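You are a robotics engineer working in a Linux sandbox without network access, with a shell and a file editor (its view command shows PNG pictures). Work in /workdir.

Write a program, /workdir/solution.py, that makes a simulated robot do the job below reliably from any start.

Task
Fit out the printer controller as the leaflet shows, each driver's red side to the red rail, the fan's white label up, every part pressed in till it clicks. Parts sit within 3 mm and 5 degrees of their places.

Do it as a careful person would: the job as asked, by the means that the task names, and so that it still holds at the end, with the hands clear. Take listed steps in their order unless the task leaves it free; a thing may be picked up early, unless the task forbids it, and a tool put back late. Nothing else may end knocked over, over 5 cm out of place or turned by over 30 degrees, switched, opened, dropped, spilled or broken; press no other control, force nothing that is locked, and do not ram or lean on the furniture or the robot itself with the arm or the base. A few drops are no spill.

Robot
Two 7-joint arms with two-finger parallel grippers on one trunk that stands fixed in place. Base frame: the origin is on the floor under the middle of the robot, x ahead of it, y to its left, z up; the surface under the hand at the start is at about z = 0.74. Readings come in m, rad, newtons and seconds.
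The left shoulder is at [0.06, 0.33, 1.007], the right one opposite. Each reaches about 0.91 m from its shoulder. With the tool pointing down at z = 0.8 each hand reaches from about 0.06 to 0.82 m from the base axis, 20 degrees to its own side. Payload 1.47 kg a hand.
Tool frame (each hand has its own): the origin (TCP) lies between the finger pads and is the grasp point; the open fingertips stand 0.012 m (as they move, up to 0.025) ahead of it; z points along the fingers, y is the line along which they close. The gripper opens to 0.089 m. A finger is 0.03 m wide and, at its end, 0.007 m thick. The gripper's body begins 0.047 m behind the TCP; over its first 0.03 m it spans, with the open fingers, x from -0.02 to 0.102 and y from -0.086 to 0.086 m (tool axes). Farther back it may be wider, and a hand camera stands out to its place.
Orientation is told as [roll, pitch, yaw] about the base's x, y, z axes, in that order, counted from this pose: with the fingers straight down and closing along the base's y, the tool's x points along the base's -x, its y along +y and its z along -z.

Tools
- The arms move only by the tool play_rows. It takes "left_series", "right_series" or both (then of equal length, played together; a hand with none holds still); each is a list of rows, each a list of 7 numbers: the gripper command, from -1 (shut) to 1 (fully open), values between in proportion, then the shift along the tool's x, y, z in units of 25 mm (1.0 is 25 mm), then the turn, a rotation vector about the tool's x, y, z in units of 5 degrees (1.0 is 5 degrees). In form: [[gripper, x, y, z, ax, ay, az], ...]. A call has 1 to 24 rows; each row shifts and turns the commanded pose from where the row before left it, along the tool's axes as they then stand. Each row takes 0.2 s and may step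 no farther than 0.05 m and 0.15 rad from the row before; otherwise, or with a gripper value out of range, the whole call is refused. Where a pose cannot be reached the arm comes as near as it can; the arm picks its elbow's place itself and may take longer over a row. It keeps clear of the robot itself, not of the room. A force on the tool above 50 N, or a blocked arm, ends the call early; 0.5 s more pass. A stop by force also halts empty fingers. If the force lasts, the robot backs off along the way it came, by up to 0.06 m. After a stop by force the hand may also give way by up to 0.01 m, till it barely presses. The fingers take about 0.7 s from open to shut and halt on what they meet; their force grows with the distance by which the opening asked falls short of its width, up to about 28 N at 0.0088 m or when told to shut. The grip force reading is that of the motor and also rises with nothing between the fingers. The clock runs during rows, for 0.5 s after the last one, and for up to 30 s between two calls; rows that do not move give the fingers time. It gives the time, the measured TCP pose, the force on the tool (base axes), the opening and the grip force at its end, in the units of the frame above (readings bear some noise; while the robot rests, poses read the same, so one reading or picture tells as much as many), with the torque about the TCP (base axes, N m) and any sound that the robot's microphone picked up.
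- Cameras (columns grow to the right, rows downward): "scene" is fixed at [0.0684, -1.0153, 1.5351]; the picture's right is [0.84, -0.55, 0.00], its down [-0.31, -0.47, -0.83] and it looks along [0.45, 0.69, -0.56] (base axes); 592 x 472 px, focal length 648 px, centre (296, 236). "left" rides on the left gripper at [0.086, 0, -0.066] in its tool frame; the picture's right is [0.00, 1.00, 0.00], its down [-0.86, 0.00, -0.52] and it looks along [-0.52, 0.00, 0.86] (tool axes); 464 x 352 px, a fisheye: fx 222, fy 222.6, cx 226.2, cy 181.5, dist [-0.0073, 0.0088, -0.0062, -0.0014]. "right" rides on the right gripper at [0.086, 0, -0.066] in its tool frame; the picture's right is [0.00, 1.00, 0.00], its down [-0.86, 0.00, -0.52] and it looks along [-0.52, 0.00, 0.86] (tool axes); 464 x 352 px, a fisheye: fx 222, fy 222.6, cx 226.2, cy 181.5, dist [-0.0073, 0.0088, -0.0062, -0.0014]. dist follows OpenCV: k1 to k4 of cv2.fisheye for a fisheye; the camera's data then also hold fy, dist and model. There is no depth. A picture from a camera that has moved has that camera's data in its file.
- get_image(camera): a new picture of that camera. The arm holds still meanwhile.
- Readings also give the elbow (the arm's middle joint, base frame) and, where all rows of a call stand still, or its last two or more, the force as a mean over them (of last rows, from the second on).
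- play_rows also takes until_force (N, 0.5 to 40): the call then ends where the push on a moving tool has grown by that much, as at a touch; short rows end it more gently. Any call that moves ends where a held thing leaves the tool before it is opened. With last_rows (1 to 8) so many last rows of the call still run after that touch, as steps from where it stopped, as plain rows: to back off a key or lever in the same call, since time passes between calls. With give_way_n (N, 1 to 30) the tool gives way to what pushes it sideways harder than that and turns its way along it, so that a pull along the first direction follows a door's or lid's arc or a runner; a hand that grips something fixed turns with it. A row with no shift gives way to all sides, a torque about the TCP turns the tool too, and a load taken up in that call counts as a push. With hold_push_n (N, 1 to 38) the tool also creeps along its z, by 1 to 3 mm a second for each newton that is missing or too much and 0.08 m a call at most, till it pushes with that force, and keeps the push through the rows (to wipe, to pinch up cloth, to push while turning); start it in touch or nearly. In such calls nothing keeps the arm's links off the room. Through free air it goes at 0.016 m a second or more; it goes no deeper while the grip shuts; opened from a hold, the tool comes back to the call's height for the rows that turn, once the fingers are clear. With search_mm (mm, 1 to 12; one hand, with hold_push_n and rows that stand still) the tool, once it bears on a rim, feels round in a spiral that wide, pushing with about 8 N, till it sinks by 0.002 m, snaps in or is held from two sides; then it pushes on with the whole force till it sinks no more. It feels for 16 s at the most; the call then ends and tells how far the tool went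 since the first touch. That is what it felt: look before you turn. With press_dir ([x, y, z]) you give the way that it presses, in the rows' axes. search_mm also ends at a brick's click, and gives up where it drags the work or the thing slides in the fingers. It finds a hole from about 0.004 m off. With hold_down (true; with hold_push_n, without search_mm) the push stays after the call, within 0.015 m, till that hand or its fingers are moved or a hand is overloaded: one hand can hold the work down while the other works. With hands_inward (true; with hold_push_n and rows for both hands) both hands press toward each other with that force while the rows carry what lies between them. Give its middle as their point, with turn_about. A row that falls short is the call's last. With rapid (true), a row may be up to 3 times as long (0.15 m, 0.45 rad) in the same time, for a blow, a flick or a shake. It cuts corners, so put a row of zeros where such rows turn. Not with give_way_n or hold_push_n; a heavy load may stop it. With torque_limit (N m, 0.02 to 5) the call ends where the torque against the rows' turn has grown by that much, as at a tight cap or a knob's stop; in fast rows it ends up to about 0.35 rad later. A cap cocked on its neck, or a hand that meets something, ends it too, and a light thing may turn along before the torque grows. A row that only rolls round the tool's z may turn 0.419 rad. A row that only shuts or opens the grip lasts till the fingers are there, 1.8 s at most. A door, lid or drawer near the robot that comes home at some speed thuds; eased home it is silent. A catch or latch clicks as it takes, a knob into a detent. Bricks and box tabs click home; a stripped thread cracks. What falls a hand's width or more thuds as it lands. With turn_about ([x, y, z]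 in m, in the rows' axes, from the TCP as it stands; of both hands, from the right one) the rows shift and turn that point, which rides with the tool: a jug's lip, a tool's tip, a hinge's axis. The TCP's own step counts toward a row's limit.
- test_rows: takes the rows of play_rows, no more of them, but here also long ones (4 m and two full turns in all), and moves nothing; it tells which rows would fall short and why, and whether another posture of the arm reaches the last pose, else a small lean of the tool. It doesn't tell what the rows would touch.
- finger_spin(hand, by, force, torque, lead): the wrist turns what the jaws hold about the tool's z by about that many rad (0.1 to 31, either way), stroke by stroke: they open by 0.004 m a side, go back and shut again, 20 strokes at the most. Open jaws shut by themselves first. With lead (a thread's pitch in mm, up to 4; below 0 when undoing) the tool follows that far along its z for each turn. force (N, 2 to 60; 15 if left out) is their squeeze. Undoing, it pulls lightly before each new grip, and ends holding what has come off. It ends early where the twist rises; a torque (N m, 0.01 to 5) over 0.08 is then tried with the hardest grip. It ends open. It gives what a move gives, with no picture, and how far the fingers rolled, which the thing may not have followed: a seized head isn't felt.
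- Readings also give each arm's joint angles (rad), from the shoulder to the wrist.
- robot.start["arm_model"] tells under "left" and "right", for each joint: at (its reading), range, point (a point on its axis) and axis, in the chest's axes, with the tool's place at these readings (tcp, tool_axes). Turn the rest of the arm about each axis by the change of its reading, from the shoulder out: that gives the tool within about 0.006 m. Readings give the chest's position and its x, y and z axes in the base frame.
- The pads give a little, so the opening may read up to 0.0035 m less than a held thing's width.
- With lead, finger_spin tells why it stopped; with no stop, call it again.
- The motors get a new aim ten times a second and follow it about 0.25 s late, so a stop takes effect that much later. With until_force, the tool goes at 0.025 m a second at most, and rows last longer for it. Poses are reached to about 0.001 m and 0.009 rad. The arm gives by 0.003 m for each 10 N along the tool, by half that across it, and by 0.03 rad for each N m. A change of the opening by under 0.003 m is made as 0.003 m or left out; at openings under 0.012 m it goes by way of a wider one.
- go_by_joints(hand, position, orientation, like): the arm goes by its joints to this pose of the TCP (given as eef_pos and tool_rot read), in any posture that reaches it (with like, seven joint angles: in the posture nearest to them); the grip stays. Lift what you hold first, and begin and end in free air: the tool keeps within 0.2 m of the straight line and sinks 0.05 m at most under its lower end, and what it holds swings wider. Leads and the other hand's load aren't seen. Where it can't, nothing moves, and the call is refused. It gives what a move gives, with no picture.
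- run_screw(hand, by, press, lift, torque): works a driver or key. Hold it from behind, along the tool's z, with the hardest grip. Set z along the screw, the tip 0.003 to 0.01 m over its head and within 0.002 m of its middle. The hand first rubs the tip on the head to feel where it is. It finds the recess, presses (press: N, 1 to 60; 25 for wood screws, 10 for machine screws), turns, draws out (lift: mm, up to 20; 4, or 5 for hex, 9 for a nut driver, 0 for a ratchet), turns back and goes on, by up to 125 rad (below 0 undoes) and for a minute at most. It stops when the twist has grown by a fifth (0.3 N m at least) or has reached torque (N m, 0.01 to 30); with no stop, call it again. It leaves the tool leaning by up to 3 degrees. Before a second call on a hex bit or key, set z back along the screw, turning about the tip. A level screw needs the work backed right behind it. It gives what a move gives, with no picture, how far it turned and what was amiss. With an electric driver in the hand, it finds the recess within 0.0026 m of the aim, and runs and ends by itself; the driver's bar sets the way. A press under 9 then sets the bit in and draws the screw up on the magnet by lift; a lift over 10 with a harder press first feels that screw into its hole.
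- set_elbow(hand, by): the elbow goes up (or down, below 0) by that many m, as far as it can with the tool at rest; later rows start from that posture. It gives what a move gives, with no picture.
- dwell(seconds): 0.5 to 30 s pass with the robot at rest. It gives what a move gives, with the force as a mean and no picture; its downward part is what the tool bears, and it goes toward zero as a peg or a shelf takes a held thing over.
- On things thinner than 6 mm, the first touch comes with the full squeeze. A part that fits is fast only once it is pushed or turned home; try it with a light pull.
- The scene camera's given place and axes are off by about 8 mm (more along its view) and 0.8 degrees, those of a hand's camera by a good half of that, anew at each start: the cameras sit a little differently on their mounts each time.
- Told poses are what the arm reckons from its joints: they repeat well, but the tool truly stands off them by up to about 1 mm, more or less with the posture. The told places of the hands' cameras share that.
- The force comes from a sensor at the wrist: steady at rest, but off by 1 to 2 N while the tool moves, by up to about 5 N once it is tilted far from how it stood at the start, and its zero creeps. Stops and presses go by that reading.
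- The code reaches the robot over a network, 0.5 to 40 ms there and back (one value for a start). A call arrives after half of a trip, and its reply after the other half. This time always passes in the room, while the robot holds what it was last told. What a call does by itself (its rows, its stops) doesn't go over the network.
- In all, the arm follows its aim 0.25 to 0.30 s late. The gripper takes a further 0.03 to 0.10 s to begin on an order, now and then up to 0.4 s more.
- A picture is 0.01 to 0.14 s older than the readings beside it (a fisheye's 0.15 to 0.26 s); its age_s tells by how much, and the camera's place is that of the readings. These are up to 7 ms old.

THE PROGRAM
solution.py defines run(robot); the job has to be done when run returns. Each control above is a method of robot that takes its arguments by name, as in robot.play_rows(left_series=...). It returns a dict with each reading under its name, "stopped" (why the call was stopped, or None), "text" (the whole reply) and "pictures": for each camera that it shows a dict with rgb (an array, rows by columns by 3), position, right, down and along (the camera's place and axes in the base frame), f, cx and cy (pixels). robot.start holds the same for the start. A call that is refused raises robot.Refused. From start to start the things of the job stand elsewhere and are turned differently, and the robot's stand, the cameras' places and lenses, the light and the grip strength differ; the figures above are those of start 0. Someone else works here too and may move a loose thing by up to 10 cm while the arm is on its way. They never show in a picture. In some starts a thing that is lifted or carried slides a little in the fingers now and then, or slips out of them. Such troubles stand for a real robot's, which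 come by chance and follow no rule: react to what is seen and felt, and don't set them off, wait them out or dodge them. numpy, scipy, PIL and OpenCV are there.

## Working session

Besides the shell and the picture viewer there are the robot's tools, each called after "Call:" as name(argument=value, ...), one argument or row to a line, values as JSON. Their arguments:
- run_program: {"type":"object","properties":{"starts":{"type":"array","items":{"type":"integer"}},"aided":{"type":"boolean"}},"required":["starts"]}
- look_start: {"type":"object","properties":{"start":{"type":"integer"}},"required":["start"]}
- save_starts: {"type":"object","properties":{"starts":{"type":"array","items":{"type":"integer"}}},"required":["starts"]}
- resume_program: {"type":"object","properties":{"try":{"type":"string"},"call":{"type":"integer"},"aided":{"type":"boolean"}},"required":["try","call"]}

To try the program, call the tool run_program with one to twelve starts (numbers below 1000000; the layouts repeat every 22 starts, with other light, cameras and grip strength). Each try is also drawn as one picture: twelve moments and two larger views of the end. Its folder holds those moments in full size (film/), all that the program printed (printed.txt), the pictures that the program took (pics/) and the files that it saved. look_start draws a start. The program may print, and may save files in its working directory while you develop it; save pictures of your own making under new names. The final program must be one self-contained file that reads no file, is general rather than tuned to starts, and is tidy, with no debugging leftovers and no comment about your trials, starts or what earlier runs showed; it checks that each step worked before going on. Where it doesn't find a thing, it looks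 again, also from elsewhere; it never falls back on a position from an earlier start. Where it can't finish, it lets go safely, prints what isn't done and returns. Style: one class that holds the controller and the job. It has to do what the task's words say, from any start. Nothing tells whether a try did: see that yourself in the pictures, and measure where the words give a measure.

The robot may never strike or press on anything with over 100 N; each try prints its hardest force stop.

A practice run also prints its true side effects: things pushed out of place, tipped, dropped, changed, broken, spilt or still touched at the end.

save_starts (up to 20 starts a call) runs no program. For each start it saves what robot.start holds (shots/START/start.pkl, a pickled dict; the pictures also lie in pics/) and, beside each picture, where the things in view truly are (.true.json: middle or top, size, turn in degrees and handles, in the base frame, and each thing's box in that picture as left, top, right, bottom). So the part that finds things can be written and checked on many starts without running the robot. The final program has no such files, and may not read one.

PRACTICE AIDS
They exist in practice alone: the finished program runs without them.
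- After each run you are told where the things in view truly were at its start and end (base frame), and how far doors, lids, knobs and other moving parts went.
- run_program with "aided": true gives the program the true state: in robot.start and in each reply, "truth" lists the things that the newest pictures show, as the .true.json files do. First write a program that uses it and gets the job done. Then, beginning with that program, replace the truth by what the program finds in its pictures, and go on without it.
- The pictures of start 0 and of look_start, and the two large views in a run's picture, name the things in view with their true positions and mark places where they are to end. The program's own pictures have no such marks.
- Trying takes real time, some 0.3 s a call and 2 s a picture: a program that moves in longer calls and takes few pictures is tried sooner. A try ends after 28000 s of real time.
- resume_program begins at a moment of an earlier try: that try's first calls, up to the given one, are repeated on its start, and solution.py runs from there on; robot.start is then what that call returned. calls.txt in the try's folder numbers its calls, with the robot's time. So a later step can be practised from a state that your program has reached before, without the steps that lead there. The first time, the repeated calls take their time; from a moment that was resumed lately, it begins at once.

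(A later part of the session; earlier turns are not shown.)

```bash
cd /workdir; sed -n 1,250p src/f_seeing.py
```

```text
    # ------------------------------------------------------------ taking pictures

    def snap(self, hand):
        picture = self.robot.get_image(camera=hand)['pictures'][hand]
        return Record(hand=hand, lens=self.lenses[hand], image=picture['rgb'] * np.float32(self.gains[hand] / 255),
                      tool=self.tool(hand), fingers=finger_model(self.width(hand)))

    def camera(self, view):
        return view.tool @ self.mounts[view.hand]

    def overview(self, shift=0.):
        """Pictures of the whole work top from above."""
        views = []
        for hand, side in SIDE.items():
            self.take_up(hand)
            for x, y, opening in ((.5, .28, 55), (.73, .28, 70), (.73, .09, 25), (.5, .09, 89)):
                above = pose(rot(np.pi * Z) @ rot(18 * DEG * Y) @ DOWN, [x - .06, side * y - .05, TABLE + .21])
                if self.travel(hand, shifted(above, shift * (Y - X))):
                    self.grip(hand, opening)
                    views.append(self.snap(hand))
        return views

    def look(self, point, distance, earlier=(), thing=None):
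        """A list with a close picture of a point or a thing there, from another side than the earlier ones, if there is a way."""
        heights, airspace, options = widened(self.heights(thing), 3), self.airspace(), []
        angles = grid(np.arange(0, 360, 20), (-15, 0, 15, 30, 45), (-20, 0, 20)) * DEG
        turns = rot(angles[:, :1] * Z) @ rot(angles[:, 1:2] * Y) @ rot(angles[:, 2:] * X) @ DOWN
        for hand, far in itertools.product(SIDE, (0, .03, .07)):
            mount, opening = self.mounts[hand], round(self.width(hand))
            tools = pose(turns, point - turns @ put(mount, np.multiply([0, -.12, .993], distance + far)))
            sight = (tools @ mount)[:, :3, 3] - point
            sight /= norm(sight)[:, None]
            line = point + sight[:, None] * np.arange(.008, .1, .004)[:, None]
            hidden = line[..., 2] < heights[cells(line)]
            free = ~hidden[:, 7:].any(1)
            free &= clearance(airspace, tools, np.vstack(hand_outline(opening, opening))) > .007
            if not free.any():
                continue
            joints, cost = postures(self.arms[hand], tools[free])
            cost += .12 * norm(joints - self.joints(hand)) + 15 * far + .3 * (hand in self.parked)
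            cost += 3 * (np.arccos(sight[free, 2]) - 25 * DEG) ** 2 + .5 * hidden[free].sum(1)
            for view in earlier:
                other = self.camera(view)[:3, 3] - point
                cost += 3 * np.maximum(0, 45 * DEG - np.arccos(np.clip(sight[free] @ other / norm(other), -1, 1)))
            options += [(cost[i], hand, tools[free][i]) for i in np.argsort(cost)[:2] if np.isfinite(cost[i])]
        for _, hand, tool in sorted(options, key=lambda option: option[0])[:5]:
            self.take_up(hand)
            if self.travel(hand, tool):
                return [self.anchored(self.snap(hand), point, thing)]
        return []

    def anchored(self, view, point, thing):
        """A view of a point in the case, with the hand's pose put right so that the case shows where it is known to be."""
        for case in self.named('case'):
            if case is not thing and norm(point - self.middle(case)) < .11:
                known = case.pose
                case.inspected &= self.track(case, view)
                view.tool = known @ inv(case.pose) @ view.tool
                self.place(case, known)
        return view

    def calibrate(self, hand, views):
        """Finds the camera's true place from the fingers in its pictures, and its colour cast from the table."""
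        lens, start = self.lenses[hand], inv(self.mounts[hand])
        shifts, contrast = grid(*[np.arange(-12, 13, 2) * MM] * 3), 0
        for view in views:
            near = render(lens, [(view.fingers, start)], np.r_[0, 0, lens.size])[1]
            rim = np.where(cv2.erode(near, np.ones((9, 9))) > 0, 0, cv2.dilate(near, np.ones((9, 9))))
            v, u = np.nonzero(rim[:np.nonzero(near)[0].min() + 50])
            v, u = v[::7], u[::7]
            pixels = project(lens, lens.rays[1][:, v, u].T / rim[v, u, None] + shifts[:, None])
            pixels = np.clip(pixels + .5, 0, lens.size - 1).astype(int)
            sign = near[v, u] > 0
            contrast -= np.log(view.image.mean(2) + .1)[pixels[..., 1], pixels[..., 0]] @ (sign - sign.mean())
        start = shifted(start, shifts[contrast.argmax()])
        sights = [(view, np.eye(4), view.fingers, []) for view in views]
        self.mounts[hand] = inv(align(sights, start, start, (5, 5, 5, .26, .26, .26), (3, 2, 2, 1.5, 1, 1, .7, .7, .7)))
        colours = np.vstack([blur(view.image, 2)[40:200:2, 90:370:2].reshape(-1, 3) for view in views])
        colours = colours[(colours.min(1) > .55 * colours.max(1)) & (colours.min(1) > .15)]
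        greenest = colours[np.argsort(colours[:, 0] / colours[:, 1])[:int(.4 * len(colours))]]
        self.gains[hand] = np.float32(PALETTE['table'] / np.median(greenest, 0))
        for view in views:
            view.image *= self.gains[hand]

    # ------------------------------------------------------------ finding things

    def items(self, view, things):
        """The fingers and the things, as the view's camera has them."""
        to_camera = inv(self.camera(view))
        return [(view.fingers, inv(self.mounts[view.hand]))] + [(t.kind.model, to_camera @ t.pose) for t in things]

    def evidence(self, view, known, point=None):
        """For each material and pixel, how much likelier it is than what is known to be there."""
        lens, camera, items = view.lens, self.camera(view), self.items(view, known)
        codes = colour_codes(view.image)
        likelihood = self.likelihood[:, codes]
        faces, near = render(lens, items, np.r_[0, 0, lens.size])
        expected = np.concatenate([[MATERIAL['table']]] + [shape.materials for shape, _ in items])[faces]
        usual = likelihood[[MATERIAL['table'], MATERIAL['wood']]].max(0)
        usual = np.maximum(usual, 0)
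        for material in np.unique(expected):
            usual = np.where(widened(np.uint8(expected == material), 2), np.maximum(usual, likelihood[material]), usual)
        size = int(.011 * lens.focal[0] / (camera[2, 3] - TABLE))
        yellow, orange = likelihood[[MATERIAL['yellow'], MATERIAL['orange']]]
        cloth = narrowed(np.uint8(blur(np.float32(yellow > np.maximum(usual, orange)), 1.5) > .5), size)
        usual = np.where(widened(cloth, size + 3), np.maximum(usual, yellow), usual)
        hidden = (faces > 0) & (faces <= len(view.fingers.planes))
        if point is not None:
            hidden |= near * (norm(point - camera[:3, 3]) - .02) > 1
        rays = lens.rays[1]
        clear = (widened(np.uint8(hidden), 1) == 0) & (rays[2] > .53) & (rays[1] < .4)
        clear[[0, -1]] = clear[:, [0, -1]] = False
        least = -2 * np.where(faces > 0, np.clip(view.image.max(2) / .3, .4, 1) ** 2, 1)
        evidence = np.array([np.int8(np.clip(layer - usual, least, 3) * UNIT) * clear for layer in likelihood])
        return Record(lens=lens, to_camera=inv(camera), clear=clear, codes=codes, evidence=evidence, depth=1 / (near + .01) + .004)

    @staticmethod
    def seen_at(sight, points):
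        """The pixels of points on the work top, and how well each is seen there."""
        local = put(sight.to_camera, points)
        pixels = np.clip(project(sight.lens, local) + .5, 0, sight.lens.size - 1).astype(int)
        steep = np.maximum(-local @ sight.to_camera[:3, 2] / norm(local), 0)
        v, u = pixels[..., 1], pixels[..., 0]
        return v, u, sight.clear[v, u] * (steep > .45) * steep ** 2 / norm(local) ** 2

    def mosaic(self, sights, layers):
        """The layers of several pictures, laid over the tiles of the work top."""
        total, weights = 0, 1e-6
        for sight, layer in zip(sights, layers):
            v, u, weight = self.seen_at(sight, TILES)
            total, weights = total + weight * layer[v, u], weights + weight
        return np.float32(total / weights)

    def on_board(self, points, margin=0.):
        return (abs(put(inv(self.board), points)[..., :2]) < BOARD[:2] / 2 + margin).all(-1)

    def find_board(self, sights):
        wooden = np.tanh(self.likelihood[MATERIAL['wood']] - self.likelihood[MATERIAL['table']])
        wood = blur(self.mosaic(sights, [wooden[sight.codes] for sight in sights]), 1)
        best, reach = np.array([.65, 0, -np.pi / 2]), np.array([.3, .4, np.pi / 2])
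        along = np.linspace(-.95, .95, 30)[:, None]
        edge = np.vstack([s * k + along * k[::-1] for k in np.eye(2) for s in (-1, 1)])
        outward = np.where(abs(edge) == 1, edge, 0)
        for count, depth in ((31, .025), (13, .012), (11, .006), (11, .003), (9, .003)):
            options = best + reach * grid(*[np.linspace(-1, 1, count)] * 3)
            contrast = 0
            for sign, piece in itertools.product((-1, 1), np.split(np.arange(len(edge)), 12)):
                points = (edge * BOARD[:2] / 2 + sign * depth * outward)[piece] @ [1, 1j] * np.exp(1j * options[:, 2:])
                i, j = ((np.stack([points.real, points.imag], -1) + options[:, None, :2] - TILES[0, 0, :2]) / (TILE * MM)).T
                contrast -= sign * cv2.remap(wood, np.float32(j), np.float32(i), cv2.INTER_LINEAR).sum(0)
            best, reach = options[contrast.argmax()], reach * 4 / count
        return pose(rot(best[2] * Z), [*best[:2], TABLE + BOARD[2]])

    def map_board(self, board):
        """Notes the board and its holders. If it has moved, the loose parts are forgotten."""
        corners = np.array([[1, 1, 0], [1, -1, 0], [-1, -1, 0], [-1, 1, 0]]) * BOARD / 2
        moved = self.board is None or norm(put(board, corners) - put(self.board, corners)).max() > .005
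        self.things = [t for t in self.things if t.seat or t.name == 'case' or t.name in PARTS and not moved]
        self.things += [self.thing(name, board @ pose(position=[x * MM, y * MM, 0])) for name in HOLDERS for x, y in HOLDERS[name]]
        self.board, self.floor[:] = board, TABLE
        cv2.fillConvexPoly(self.floor, np.transpose(cells(put(board, corners))[::-1]), TABLE + BOARD[2])

    def map_ground(self, sights):
        """Heights of the table and the board, and of whatever else is large: low beside the board, a slope behind it."""
        free = self.on_board(TILES, .01) | (stamped(np.zeros(MAP_SIZE, np.float32), self.things)[cells(TILES)] > 0)
        table = self.likelihood[MATERIAL['table']] > self.likelihood[[MATERIAL['wood'], MATERIAL['white']]].max(0, initial=1)
        for sight in sights:
            v, u, weight = self.seen_at(sight, TILES)
            free |= (blur(np.float32(table[sight.codes]), 1)[v, u] > .8) & (weight > 0)
        large = widened(narrowed(np.uint8(~free), 6), 6) > 0
        depth = put(inv(self.board), TILES)[..., 1]
        behind = large & (depth > BOARD[1] / 2)
        heights = np.where(behind, np.minimum(.01 + 2.1 * TILE * MM * np.cumsum(behind, 0), .28), .06 * large * (depth > -.2))
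        self.table = ~large
        self.ground = np.maximum(self.floor, np.float32(TABLE + np.kron(heights, np.ones((TILE, TILE)))))

    @staticmethod
    def thing(name, T, **facts):
        return Record(**{'name': name, 'kind': KINDS[name], 'pose': T, 'views': [], 'sureness': 1., 'odd': False,
                         'inspected': False, 'seat': None, 'failures': [], 'moves': 0, **facts})

    def named(self, name):
        return [t for t in self.things if t.name == name]

    def others(self, *things):
        return [t for t in self.things if all(t is not other for other in things)]

    def middle(self, thing):
        return put(thing.pose, thing.kind.model.middle)

    def heights(self, skip=None):
        return stamped(self.ground, self.others(skip, self.held))

    def airspace(self):
        """The heights to keep above on the way, with room for things that haven't been seen."""
        return np.maximum(widened(self.heights(), 10), TABLE + (.04 if self.named('lid') else .06))

    def place(self, thing, T):
        """Records a thing's pose, and that of all that is seated or lies in it."""
        for part in self.others(thing, self.held):
            if part.seat and part.seat.base == thing.name:
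                self.place(part, T @ part.seat.pose)
            elif thing.name == 'case' and not part.seat and part.name in PARTS and self.in_case(part):
                change = T @ inv(thing.pose)
                part.pose, part.views = change @ part.pose, [Record(**{**vars(v), 'tool': change @ v.tool}) for v in part.views]
        thing.pose = T

    def refine(self, thing, views, spread, axes=np.eye(3), **options):
        middle = self.middle(thing)
        near = [t for t in self.others(thing) if norm(self.middle(t) - middle) < .03 + norm(t.kind.model.size + thing.kind.model.size) / 2]
        sights = [(view, inv(self.camera(view)), thing.kind.model, self.items(view, near)) for view in views]
        return align(sights, thing.pose, pose(axes, middle), spread, **options)

    def best_fit(self, thing, view, starts, spread, axes=np.eye(3)):
        """Refines a thing's pose from several starts and keeps what explains the view best; in doubt, the first."""
        area, fits = window(view.lens, put(inv(self.camera(view)) @ starts[0], thing.kind.hull), 10), []
        for thing.pose in starts:
            thing.pose = self.refine(thing, [view], spread, axes)
            rest = len(starts) > 1 and misfit(view, self.items(view, self.others(thing) + [thing]), area, True)
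            fits.append((rest * (1.03 if fits else 1), thing.pose))
        return min(fits, key=lambda fit: fit[0])[1]

    def clarity(self, thing, view):
        """The share of the detail round a thing's place in a view that the thing explains."""
        area = window(view.lens, put(inv(self.camera(view)) @ thing.pose, thing.kind.model.points), 2)
        if min(area[2:] - area[:2]) < 6:
            return 0.
        without, along = (misfit(view, self.items(view, self.others(thing) + extra), area, True) for extra in ([], [thing]))
        return 1 - along / without

    def candidates(self, name, point, sights, radius, tumbled, guess, floors):
        """The best place within radius of a point for each turn of a thing: at rest, as guessed, or also tumbled anyhow.
        It lies as low as one of two height maps allows, or between the two."""
        kind, steps, spot = KINDS[name], np.linspace(-radius, radius, 13), point * [1, 1, 0]
        yaws = [np.arange(0, 360 / kind.turns ** abs(up[2]), 5 if kind.large else 12) * DEG for up in kind.rests]
        turns = [(turn, False) for up, yaw in zip(kind.rests, yaws) for turn in rot(np.outer(yaw, Z)) @ aligning(up, Z)]
        if tumbled and name == 'lid':
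            turns += [(turn @ rot(angle * DEG * axis), False) for turn, _ in turns[::2] for axis in (X, Y) for angle in (-24, -12, 12, 24)]
        elif tumbled and not kind.large:
            turns += [(turn, True) for turn in Rotation.random(1600 // kind.turns, random_state=0).as_matrix()]
        nudges, options = grid(*[np.linspace(-.003, .003, 7)] * 2, [0]), []
        for turn, odd in turns:
            T, offsets = resting(kind.model, turn, spot), grid(*[steps[2:-2] if odd else steps] * 2, [0])
            skin = put(T, kind.skin) - spot
            high, low = (-gaps(heights, spot + offsets, skin[np.argsort(skin[:, 2])[:len(skin) // 2:2]]) for heights in floors)
            levels = np.linspace(low, np.maximum(high, low + .006 * odd), 3 if odd else 1 + (abs(high - low).max() > MM))
            options.append((raised(T, low.mean()), np.vstack(offsets + (levels - low.mean())[..., None] * Z), odd))
        for holder in self.named(kind.holder):
            if norm(holder.pose[:2, 3] - point[:2]) < radius + .01:
                headlong = resting(kind.model, holder.pose[:3, :3] @ DOWN, holder.pose[:3, 3] + .008 * Z)
```

```bash
cd /workdir; sed -n 251,440p src/f_seeing.py
```

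```text
                options += [(raised(holder.pose, kind.perch), nudges, False), (headlong, nudges, False)]
        for case, socket, height in itertools.product(self.named('case'), kind.sockets, (.5, 3, 6)):
            inserted = case.pose @ pose(position=np.array([*socket, height]) * MM)
            if name not in ('lid', 'fan') and norm((inserted[:3, 3] - point)[:2]) < radius:
                options += [(T, np.zeros((1, 3)), False) for T in inserted @ turned([0, np.pi])]
        if guess and guess.name == name:
            options.append((guess.pose, nudges, guess.odd))
        for T, offsets, odd in options:
            scores = match(sights, kind.model, T, offsets)[0]
            yield self.thing(name, shifted(T, offsets[scores.argmax()]), score=scores.max(), odd=odd)

    def identify(self, names, point, views, radius, closely=False, guess=None):
        """The thing of one of these names that the views show near a point, or None."""
        sights = [self.evidence(view, self.things, point) for view in views]
        weights = np.array([self.seen_at(sight, point)[2] for sight in sights])
        best = [i for i in np.argsort(-weights)[:3 + closely] if weights[i] > 0]
        if not best:
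            return None
        views, sights = [views[i] for i in best], [sights[i] for i in best]
        floor = stamped(self.floor, [t for t in self.things if t.seat or t.kind.large or t.name in HOLDERS])
        floors = floor, narrowed(floor, 18 if KINDS[names[0]].large else 3)
        for reach, tumbled in ((2.5 * radius, False), (radius, True)) if closely else ((radius, False),):
            found = [t for name in names for t in self.candidates(name, point, sights, reach, tumbled, guess, floors)]
            found.sort(key=lambda t: -t.score)
            point = self.middle(found[0])
        finalists = []
        for t in found:
            rivals = [other for other in finalists if other.odd == t.odd]
            if t.score > .5 * found[0].score and len(rivals) < 5 and not any(self.alike(t, other, 25 * DEG) for other in rivals):
                finalists.append(t)
        around = point + grid(*[(-1, 1)] * 3) * (.012 + norm(found[0].kind.model.size) / 3)
        areas = [window(view.lens, put(inv(self.camera(view)), around), 2) for view in views]
        inner, outer = narrowed(floor, 1), widened(floor, 3)
        for t in finalists:
            t.pose = self.refine(t, views, FREE if t.odd or t.kind.large else RESTING)
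            (t.score,), area = match(sights, t.kind.model, t.pose, np.zeros((1, 3)), 3000)
            t.sureness, t.views = t.score / area, views
            misfits = [misfit(view, self.items(view, self.things + [t]), area) for view, area in zip(views, areas)]
            skin = put(t.pose, t.kind.skin)
            sunk, afloat = np.mean(skin[:, 2] < inner[cells(skin)] - .002), (skin[:, 2] - outer[cells(skin)]).min() > .003
            t.merit = t.score * (1 - .1 * t.odd - sunk - .1 * afloat) - .25 * np.mean(misfits)
            t.clarity = max(self.clarity(t, view) for view in views) if closely and not t.kind.large else .15
        self.note('finalists', finalists)
        finalists = sorted((t for t in finalists if t.clarity > (.08 if t.sureness > .3 else .2)), key=lambda t: -t.merit)
        at_rest = [t for t in finalists if not t.odd and self.alike(t, finalists[0], 12 * DEG, .003)]
        return next(iter(at_rest + finalists), None)

    def alike(self, a, b, angle, distance=1.):
        symmetric = turned(np.arange(a.kind.turns) * 2 * np.pi / a.kind.turns)
        return (a.name == b.name and norm(self.middle(a) - self.middle(b)) < distance
                and norm(rotvec(inv(b.pose) @ a.pose @ symmetric)).min() < angle)

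    def in_case(self, thing):
        return any(t is not thing and (abs(put(inv(t.pose), self.middle(thing))[:2]) < t.kind.model.size[:2] / 2).all()
                   for t in self.named('case'))

    def inspect(self, thing):
        """Takes close pictures of a thing from two sides, in doubt from four, and notes what they show.
        Forgets the thing if it isn't there."""
        point, views = self.middle(thing), []
        distance, radius = (.21, .02) if thing.kind.large else (.135, .009)
        for _ in range(2):
            for _ in range(2):
                views += self.look(point, distance, views, thing)
            self.things = self.others(thing)
            found = self.identify(same_colour(thing.name), point, views, radius, True, thing)
            self.things.append(thing)
            self.note('inspect', thing, found)
            if found:
                self.update(thing, found)
                point = self.middle(thing)
            if not (self.in_case(thing) or found and found.odd):
                break
        if not found:
            self.things, self.unsettled = self.others(thing), True
        return found is not None

    def update(self, thing, found):
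        thing.name, thing.kind, thing.odd, thing.inspected = found.name, found.kind, found.odd, True
        thing.views, thing.sureness, thing.score = found.views, found.sureness, found.score
        self.place(thing, found.pose)

    def shown(self, thing, view, nudges):
        """The nudge at which a view shows a thing best, how sure that is, and the area (mm2) of it in view."""
        sight = self.evidence(view, self.others(thing), self.middle(thing))
        scores, area = match([sight], thing.kind.model, thing.pose, nudges, 1000)
        return nudges[scores.argmax()], scores.max() / area, area

    def track(self, thing, view):
        """Brings a thing's pose up to date with a new view; false if it isn't where it was."""
        nudge, sureness, area = self.shown(thing, view, grid(*[np.linspace(-.004, .004, 9)] * 2, [0]))
        before, large = thing.pose, thing.kind.large
        if area < .15 * thing.kind.model.size[:2].prod() / MM ** 2:
            return True
        if norm(nudge) > .002:
            thing.pose = self.best_fit(thing, view, [before, shifted(before, nudge)], (4, 4, .2, .2, .2, 10))
        if large or norm(self.middle(thing) - put(before, thing.kind.model.middle)) > .002:
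            thing.views = []
        thing.views = thing.views[-2:] + [view]
        if len(thing.views) > 1:
            thing.pose = self.refine(thing, thing.views, FREE if thing.odd else RESTING)
        thing.pose = self.refine(thing, [view], (4, 4, 2, 1, 1, 4) if large else (3, 3, .2, .2, .2, 10))
        present = sureness > np.clip(.4 * thing.sureness, .3, .5) or self.clarity(thing, view) > .12
        self.note('track' if present else 'track lost', thing, before, sureness, area, view)
        after, thing.pose = thing.pose, before
        self.place(thing, after if present else before)
        return present

    def missing(self, names):
        return sum(max(1, len(KINDS[name].sockets)) - len(self.named(name)) for name in names)

    def search(self, name, views, closely=False):
        """Adds to the known things those of this kind's colour that are missing and that the views show."""
        kind, names = KINDS[name], same_colour(name)
        count = self.missing(names)
        if count <= 0:
            return
        size = kind.model.size[:2].min()
        sights = [self.evidence(view, self.things) for view in views]
        likeliest = self.likelihood[kind.colour] > self.likelihood.max(0) - 1
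        layers = [np.maximum(sight.evidence[kind.colour], 0) * likeliest[sight.codes] / UNIT for sight in sights]
        heat = blur(self.mosaic(sights, layers), max(size, .02) / 3 / (TILE * MM))
        heat *= (put(inv(self.board), TILES)[..., 1] < BOARD[1] / 2 + .04) & self.on_board(TILES, .35 if closely else .2)
        if not kind.large:
            heat *= narrowed(np.uint8(self.table), 2)
        for holder in self.named(kind.holder):
            heat[norm(TILES - holder.pose[:3, 3]) < .003] += .3 * (name == 'wifi module')
        found = []
        for _ in range(count + 2):
            point = TILES.reshape(-1, 3)[heat.argmax()]
            if heat.max() < (.04 if closely else .15) or closely and len(found) == count:
                break
            heat[norm(TILES - point) < max(.018, .8 * size)] = 0
            if closely:
                thing = self.thing(name, resting(kind.model, np.eye(3), point - .005 * Z), odd=True)
            else:
                thing = self.identify(names, point, views, max(.012, .3 * size))
            if thing and (not closely or self.inspect(thing)):
                found.append(thing)
                self.things = self.others(thing) + [thing]
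                self.place(thing, thing.pose)
        self.things = self.others(*sorted(found, key=lambda t: -t.score)[count:])

    def survey(self, shift=0.):
        """Finds the board, the free table and the things that are missing. The first survey calibrates the cameras."""
        views = self.overview(shift)
        for hand in SIDE if self.board is None else ():
            self.calibrate(hand, [view for view in views if view.hand == hand])
        sights = [self.evidence(view, []) for view in views]
        self.map_board(self.find_board(sights))
        self.search('case', views)
        self.search('lid', views)
        self.map_ground(sights)
        for name in PARTS:
            self.search(name, views)
        for case in self.named('case') if self.missing(PARTS) and shift else ():
            for x in (-.05, 0, .05):
                views += self.look(put(case.pose, x * X), .13)
        for name in ['case'] + PARTS:
            self.search(name, views, True)
        self.map_ground(sights)
        self.unsettled = False
        self.note('survey')

    def find(self, name):
        """A loose thing of this name, freshly inspected. Surveys the top anew, from ever other places, if any is missing."""
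        shifts = [0, .04, -.04]
        while True:
            loose = [t for t in self.named(name) if t.kind.large or not t.seat]
            if shifts and (self.unsettled or self.missing([name]) > 0):
                doubtful = [t for t in self.things if t.name in same_colour(name) and not t.seat]
                self.things = self.others(*doubtful * (self.missing([name]) > self.missing(same_colour(name))))
                self.survey(shifts.pop(0))
            elif not loose:
                return None
            else:
                thing = min(loose, key=lambda t: (len(t.failures) // 4, not t.moves, not self.in_case(t), not t.inspected, -self.elbow_room(t)))
                if thing.inspected:
                    return thing
                self.inspect(thing)

    def distance(self, thing, other):
        return norm(put(other.pose, other.kind.hull) - self.middle(thing)).min()

    def elbow_room(self, thing):
        return min(self.distance(thing, other) for other in self.others(thing))

    def note(self, *words):
        pass
```

```bash
cd /workdir; cat src/h_handling.py
```

```text
    # ------------------------------------------------------------ handling

    def hover(self, hand, target, least=.025):
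        """Travels to a pose right above target, clear of everything."""
        opening = round(self.width(hand))
        lack = .008 - clearance(widened(self.heights(), 10), target[None], np.r_[(*hand_outline(opening, opening), self.load)])[0]
        return self.travel(hand, raised(target, max(least, lack)))

    def lower(self, hand, target, beyond=0., force=4):
        """Feels its way straight down to target and a little beyond; returns how far above target it ended."""
        height = self.tool(hand)[2, 3] - target[2, 3]
        if self.line(hand, raised(target, height)) and self.line(hand, raised(target, .011), .005, until_force=5):
            self.line(hand, raised(target, -beyond), .002, until_force=force)
        self.note('lower', hand, target)
        return self.tool(hand)[2, 3] - target[2, 3]

    def rise(self, hand, height):
        """Goes up by the joints, which also ends what push is left."""
        target = raised(self.tool(hand), height)
        return self.swing(hand, target, self.joints(hand), 0) or self.line(hand, target)

    def holds(self, hand, width):
        return self.width(hand) > max(width - 2.5, 1)

    def release(self, hand, opening):
        self.grip(hand, opening)
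        self.held, self.load = None, np.zeros((0, 3))
        self.rise(hand, .015)
        self.line(hand, raised(self.tool(hand), .025))

    def approach(self, thing, seat):
        """Plans a move and hovers over its grasp, until a picture from there bears the plan out."""
        earlier, checked = None, []
        for _ in range(6):
            move = self.plan(thing, seat, earlier)
            self.note('plan', thing, move)
            if move is None:
                return None
            hand, target = move.hand, thing.pose @ move.grasp
            if earlier and hand == earlier.hand and np.trace(move.turn @ earlier.turn.T) > 2.97:
                return move
            self.take_up(hand)
            self.grip(hand, move.openings[0])
            if not self.hover(hand, target):
                thing.failures.append((hand, move.turn))
                earlier = None
                continue
            view, earlier = self.snap(hand), move
            for other in self.others(thing, *checked):
                near = not other.seat and self.distance(thing, other) < (.1 if other.name == 'lid' else .04)
                if (near or other.name == 'case' and self.in_case(thing)) and not self.track(other, view) and other.name not in HOLDERS:
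                    earlier, checked = None, checked + [other]
                    self.inspect(other)
            if not self.track(thing, view):
                thing.failures.append((hand, move.turn))
                thing.inspected = False
            if self.unsettled or not thing.inspected:
                return None
        return None

    def take(self, thing, move):
        """Grips and lifts the thing; false, with the hand clear again, if it isn't held as planned."""
        hand, target, loosely = move.hand, thing.pose @ move.grasp, thing.odd or move.rough
        self.grip(hand, move.openings[0])
        if self.lower(hand, target, .0015 * (move.gap < .0012), 3) < (.004 if loosely else .002):
            self.grip(hand, 0)
            self.note('gripped', hand, move)
            if abs(self.width(hand) - move.width) < 1.5 or (loosely or self.in_case(thing)) and self.holds(hand, 0):
                gripped = self.tool(hand)
                move.rough |= abs(self.width(hand) - move.width) > 1.5
                move.grasp, move.width = move.grasp @ twist(untwist(inv(target) @ gripped) * [1, 0, 1, 0, 1, 0]), self.width(hand)
                self.held, self.load = thing, put(inv(move.grasp), thing.kind.hull)
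                if self.in_case(thing) and not self.comes_free(hand):
                    self.line(hand, gripped, .003, until_force=8)
                elif self.line(hand, raised(gripped, .03), .01) and self.holds(hand, 0 if loosely else move.width):
                    move.width = self.width(hand)
                    return True
        thing.failures.append((hand, move.turn))
        self.release(hand, move.openings[0])
        return False

    def comes_free(self, hand):
        """Lifts a little; false if the case or anything else that is heavy hangs on."""
        weight = -self.reading[hand + '_force'][2]
        self.line(hand, raised(self.tool(hand), .008), .002, 3, until_force=10)
        self.note('weight', weight, -self.reading[hand + '_force'][2])
        return -self.reading[hand + '_force'][2] < 3

    def slide(self, thing, move, view):
        """How the held thing has moved between the pads: across, down and round the line of closing."""
        expected = view.tool @ inv(move.grasp)
        frame = pose(aligning(view.tool[:3, 2], -Z) @ view.tool[:3, :3], put(expected, thing.kind.model.middle))
        trials = np.array([(0, 0), (3, 0), (6, 0), (-3, 0), (1, 12), (1, -12)]) * [MM, DEG]
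        starts = [frame @ pose(rot(angle * Y), down * Z) @ inv(frame) @ expected for down, angle in trials]
        thing.pose = self.best_fit(thing, view, starts, (1, .3, 3, .3, 5, .3), frame[:3, :3])
        return untwist(inv(frame) @ thing.pose @ inv(expected) @ frame)[[0, 2, 4]]

    def set_down(self, thing, move, end, lands, beyond):
        """Lowers the held thing to a pose, lets go and looks how it came to rest."""
        hand = move.hand
        left = self.lower(hand, end @ move.grasp, beyond, 3)
        self.release(hand, move.openings[1])
        thing.pose, thing.views, thing.inspected, thing.odd, thing.failures = lands, [], False, False, []
        thing.moves += 1
        if left < .006 and lean(self.tool(hand)) < 45 * DEG:
            self.things = self.others(thing)
            found = self.identify([thing.name], self.middle(thing), [self.snap(hand)], .008)
            self.things.append(thing)
            if found and self.alike(found, thing, 20 * DEG) and found.sureness > .8:
                self.update(thing, found)
            self.note('set down', thing, found, lands)

    def set_aside(self, thing, move):
        """Puts the held thing down as it is, to be taken anew; if it has slipped out, looks for it below the hand."""
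        hand, index = move.hand, list(SIDE).index(move.hand)
        if self.holds(hand, 0):
            self.rise(hand, .03)
            spot = self.spots(thing.kind, self.obstacles())[index]
            ends = resting(thing.kind.model, rot(np.outer(YAWS, Z)) @ (self.tool(hand) @ inv(move.grasp))[:3, :3], spot)
            for end in [*ends[np.argsort(self.effort(ends @ move.grasp)[index])[:3]], move.start]:
                if self.holds(hand, 0) and self.hover(hand, end @ move.grasp):
                    return self.set_down(thing, move, end, end, .008)
        if self.holds(hand, 0):
            self.line(hand, raised(self.tool(hand), TABLE - self.tool(hand)[2, 3]), .005, until_force=3)
        self.note('dropped', thing)
        self.release(hand, move.openings[0])
        self.things, below, unsettled = self.others(thing), self.tool(hand)[:3, 3] * [1, 1, 0] + TABLE * Z, self.unsettled
        views = self.look(below, .26)
        self.search(thing.name, views + self.look(below, .2, views) or [self.snap(hand)], True)
        self.unsettled = unsettled

    def press(self, hand):
        """Presses down harder and harder, giving way to the sides, till a click is heard."""
        for force in (10, 18, 27, 33, 38):
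            if not self.clicked:
                self.play(hand, np.zeros((6, 6)), hold_push_n=force, give_way_n=1.5)
                self.note('press', hand, force)
        return self.clicked

    def deliver(self, thing, move):
        """Carries the held thing to where the move ends; false if it is still held, or lost."""
        hand, base = move.hand, move.base
        if not self.hover(hand, move.end @ move.grasp) or not self.holds(hand, move.width):
            return False
        if base is None:
            self.set_down(thing, move, move.end, move.lands, .003)
            return True
        view = self.snap(hand)
        slide = self.slide(thing, move, view)
        self.note('slide', thing, slide)
        if not self.track(base, view):
            base.inspected, self.unsettled = False, base.name in HOLDERS
            return False
        if abs(slide / [.0015, .0045, 6 * DEG]).max() > 1:
            return False
        if abs(slide / [.0015, .0015, 2.5 * DEG]).max() > 1:
            move.grasp = inv(thing.pose) @ view.tool
        end = base.pose @ move.within
        if not move.seat:
            self.set_down(thing, move, end, end @ inv(move.end) @ move.lands, 0)
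            return True
        self.clicked = False
        if self.lower(hand, end @ move.grasp, .002, 5) > .0105 or not self.press(hand):
            return False
        self.release(hand, move.openings[1])
        self.confirm(thing, move)
        return True

    def confirm(self, thing, move):
        """Records a thing that has clicked as seated, if one of three pictures shows it in its place."""
        thing.pose, thing.views, thing.odd = move.base.pose @ move.within, [], False
        views = [self.snap(move.hand)]
        self.track(move.base, views[0])
        wanted = self.thing(thing.name, move.base.pose @ move.within)
        for _ in range(3):
            thing.pose = wanted.pose
            thing.pose = self.refine(thing, views[-1:], (3, 3, 1.5, 4, 4, 4))
            sureness, clarity = self.shown(thing, views[-1], np.zeros((1, 3)))[1], self.clarity(thing, views[-1])
            self.note('confirm', thing, wanted, sureness, clarity)
            if (sureness > .3 or clarity > .1) and self.alike(thing, wanted, 6 * DEG, .003):
                thing.pose, thing.seat = wanted.pose, Record(base=move.seat.base, pose=move.within)
                return
            views += self.look(self.middle(wanted), .21 if thing.kind.large else .135, views, thing)
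        thing.pose, thing.inspected = wanted.pose, False

    def transfer(self, thing, seat):
        """Makes one move with a thing, toward its seat or else out of the way; false if no move was found."""
        move = self.approach(thing, seat)
        if move is None:
            return self.unsettled or not thing.inspected
        if not self.take(thing, move):
            thing.inspected = False
        elif move.rough or not self.deliver(thing, move):
            self.set_aside(thing, move)
        return True

    # ------------------------------------------------------------ the case

    def support(self, poses):
        """For poses of the case, the height of the top that would bear it under every socket; NaN if it would rock."""
        sockets = np.array([(x, y, 0, 1 / MM) for name in PARTS for x, y in KINDS[name].sockets]) * MM
        rim = np.c_[KINDS['case'].hull, np.ones(len(KINDS['case'].hull))]
        on = self.on_board(np.einsum('nab,mb->nma', poses[:, :3], sockets), -.01).all(1)
        off = ~self.on_board(np.einsum('nab,mb->nma', poses[:, :3], rim), .004).any(1)
        return np.where(on, TABLE + BOARD[2], np.where(off, TABLE, np.nan))

    def stretch(self, poses, name, socket):
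        """For poses of the case, how far an arm must reach to serve a socket, and the holder that goes with it."""
        points, reaches = poses[:, :2, :2] @ np.multiply(socket, MM) + poses[:, :2, 3], []
        for arm in self.arms.values():
            holder = min((norm(t.pose[:2, 3] - arm.points[0, :2]) for t in self.named(KINDS[name].holder)), default=0)
            reaches.append(np.maximum(norm(points - arm.points[0, :2]), holder))
        return np.min(reaches, 0)

    def settle_case(self, jobs):
        """Slides the case, if need be, to where it lies firmly and the next of the (name, socket) jobs is within reach."""
        for _ in range(10):
            case = self.find('case')
            if case is None:
                return False
            if np.isfinite(self.support(case.pose[None])[0]) and self.stretch(case.pose[None], *jobs[0])[0] < REACH:
                return True
            level = levelled(case.pose)
            shifts = grid(*[np.arange(-.2, .201, .008)] * 2, [0])
            ends = shifted(level, shifts)
            tops = np.array([self.support(shifted(ends, .008 * s * X)) for s in (-1, 1)]).T
            cost = np.where(tops[:, 0] == tops[:, 1], norm(shifts), np.inf) + 3 * np.maximum(.43 - ends[:, 0, 3], 0)
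            cost += .3 * (tops[:, 0] > self.support(case.pose[None]))
            for number, job in enumerate(jobs):
                cost += np.maximum(self.stretch(ends, *job) - REACH + .015, 0) * (1.5 if number else 30)
            hull = put(level, case.kind.hull)
            cost += np.where(self.table[tuple(np.floor_divide(cells(hull[::7] + shifts[:, None]), TILE))].all(1), 0, np.inf)
            blocking = []
            for t in self.others(case):
                if not t.seat:
                    outline = np.unique(put(inv(level) @ t.pose, t.kind.hull)[:, :2].round(3), axis=0)[:, None]
                    hit, steps = np.zeros(len(shifts), bool), shifts @ level[:3, :2]
                    for share in np.linspace(.1, 1, 10):
                        hit |= (abs(outline - share * steps) < case.kind.model.size[:2] / 2 + .003).all(-1).any(0)
                    cost[hit] += .12 if t.name in PARTS else np.inf
                    blocking.append((t, hit))
            best = cost.argmin()
            if not np.isfinite(cost[best]):
                return False
            blockers = [t for t, hit in blocking if hit[best]]
            self.note('case', shifts[best], blockers)
            if not blockers:
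                self.drag(case, raised(ends[best], tops[best, 0] - case.kind.hull[:, 2].min() - ends[best, 2, 3]))
            elif blockers[0].inspected or self.inspect(blockers[0]):
                self.transfer(blockers[0], None)
        return False

    def drag(self, case, end):
        """Takes the case by a wall and slides it to a pose."""
        shift = (end - case.pose)[:3, 3]
        if end[2, 3] > TABLE + .016 and np.isnan(self.support(case.pose[None])[0]):
            way = [raised(shifted(end, -shift * [1, 1, 0]), .007), raised(end, .007), end]
        else:
            way = [shifted(case.pose, shift * [1, 1, 0]), end]
        path = np.vstack([between(a, b, np.linspace(0, 1, 6)) for a, b in zip([case.pose] + way, way)])
        walls = [(x, s * 53.1, 0) for x in range(-56, 57, 8) for s in (-1, 1)] + [(s * 83.1, y, 90) for y in range(-24, 25, 8) for s in (-1, 1)]
        grasps = np.array([pose(rot((turn + flip) * DEG * Z) @ DOWN, np.array([x, y, 2.5 + tip_reach(2)]) * MM)
                           for x, y, turn in walls for flip in (0, 180)])
        fingers, body = hand_outline(10, 13)
        level = levelled(case.pose)
        inside = [self.thing(t.name, level @ inv(case.pose) @ t.pose) for t in self.things if t is case or t.seat]
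        heights = widened(stamped(np.zeros_like(self.ground), inside), 1)
        around = widened(stamped(self.ground, [t for t in self.others(case) if not t.seat]), 4)
        free = clearance(heights, level @ grasps, np.r_[fingers[abs(fingers[:, 1]) > .0055], body]) > 0
        free &= np.min([clearance(around, T @ grasps, np.r_[fingers, body]) for T in path], 0) > 0
        case.inspected, grasps = False, grasps[free]
        if not free.any():
            return
        arms = (case.pose @ grasps)[:, :3, 3] - case.pose[:3, 3]
        cost = np.maximum(self.effort(case.pose @ grasps), self.effort(end @ grasps))
        cost += 10 * abs(np.cross(arms, shift)[:, 2]) / norm(shift) + 6 * arms[:, 0] + 2 * norm(arms)
        for index, number in np.transpose(np.unravel_index(np.argsort(cost, None)[:3], cost.shape)):
            hand, grasp = list(SIDE)[index], grasps[number]
            self.take_up(hand)
            self.grip(hand, 13)
            if self.hover(hand, case.pose @ grasp):
                if self.track(case, self.snap(hand)) and self.lower(hand, case.pose @ grasp) < .003:
                    self.grip(hand, 0)
                    for T in way:
                        moved = self.holds(hand, 0) and self.line(hand, T @ grasp, .004, until_force=10)
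                        self.note('drag', hand, T @ grasp)
                        if not moved:
                            break
                    if self.holds(hand, 0) and self.reading[hand + '_force'][2] < -2.5:
                        self.line(hand, raised(self.tool(hand), -.007), .002, until_force=4)
                    self.place(case, self.tool(hand) @ inv(grasp))
                    self.unsettled = True
                self.release(hand, 13)
                return

    # ------------------------------------------------------------ the job

    def fit(self, name, socket, jobs):
        """Brings one part of this name into a socket; true once it has clicked and is seen in its place."""
        base, height = ('lid', LID_TOP) if name == 'fan' else ('case', CASE_RIM if name == 'lid' else .5)
        seat = Record(base=base, pose=pose(position=np.array([*socket, height]) * MM))
        for _ in range(24):
            thing = (self.find(base) if name == 'fan' else self.settle_case(jobs)) and self.find(name)
            if not thing:
                return False
            if self.named(base) and not self.transfer(thing, seat):
                self.make_room(thing, seat)
            if thing.seat:
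                return True
        return False

    def make_room(self, thing, seat):
        """For a thing that no move was found for: moves a loose part away from it, or else from its holders and seat."""
        if self.plan(thing, None):
            places = [self.thing(thing.name, self.named(seat.base)[0].pose @ seat.pose)] + self.named(thing.kind.holder)
        else:
            places = [thing]
        thing.failures += [(None, np.eye(3))] * 4
        thing.inspected = False
        loose = [(min(self.distance(place, t) for place in places) - 2 * (self.middle(t)[2] - TABLE - BOARD[2]), t)
                 for t in self.others(thing) if t.name in PARTS and not t.seat]
        for distance, other in sorted(loose, key=lambda pair: pair[0] + .005 * len(pair[1].failures))[:3]:
            if distance < .05 and self.inspect(other) and self.transfer(other, None):
                return

    def run(self):
        jobs = [(name, socket) for name in PARTS for socket in KINDS[name].sockets]
        try:
            while jobs and self.fit(*jobs[0], jobs):
                self.note('fitted', *jobs[0])
                jobs.pop(0)
        finally:
            for hand in SIDE:
                self.park(hand)
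            print('Not fitted: ' + ', '.join(name for name, _ in jobs) if jobs else 'All parts are fitted.')


def run(robot):
    Fitter(robot).run()
```

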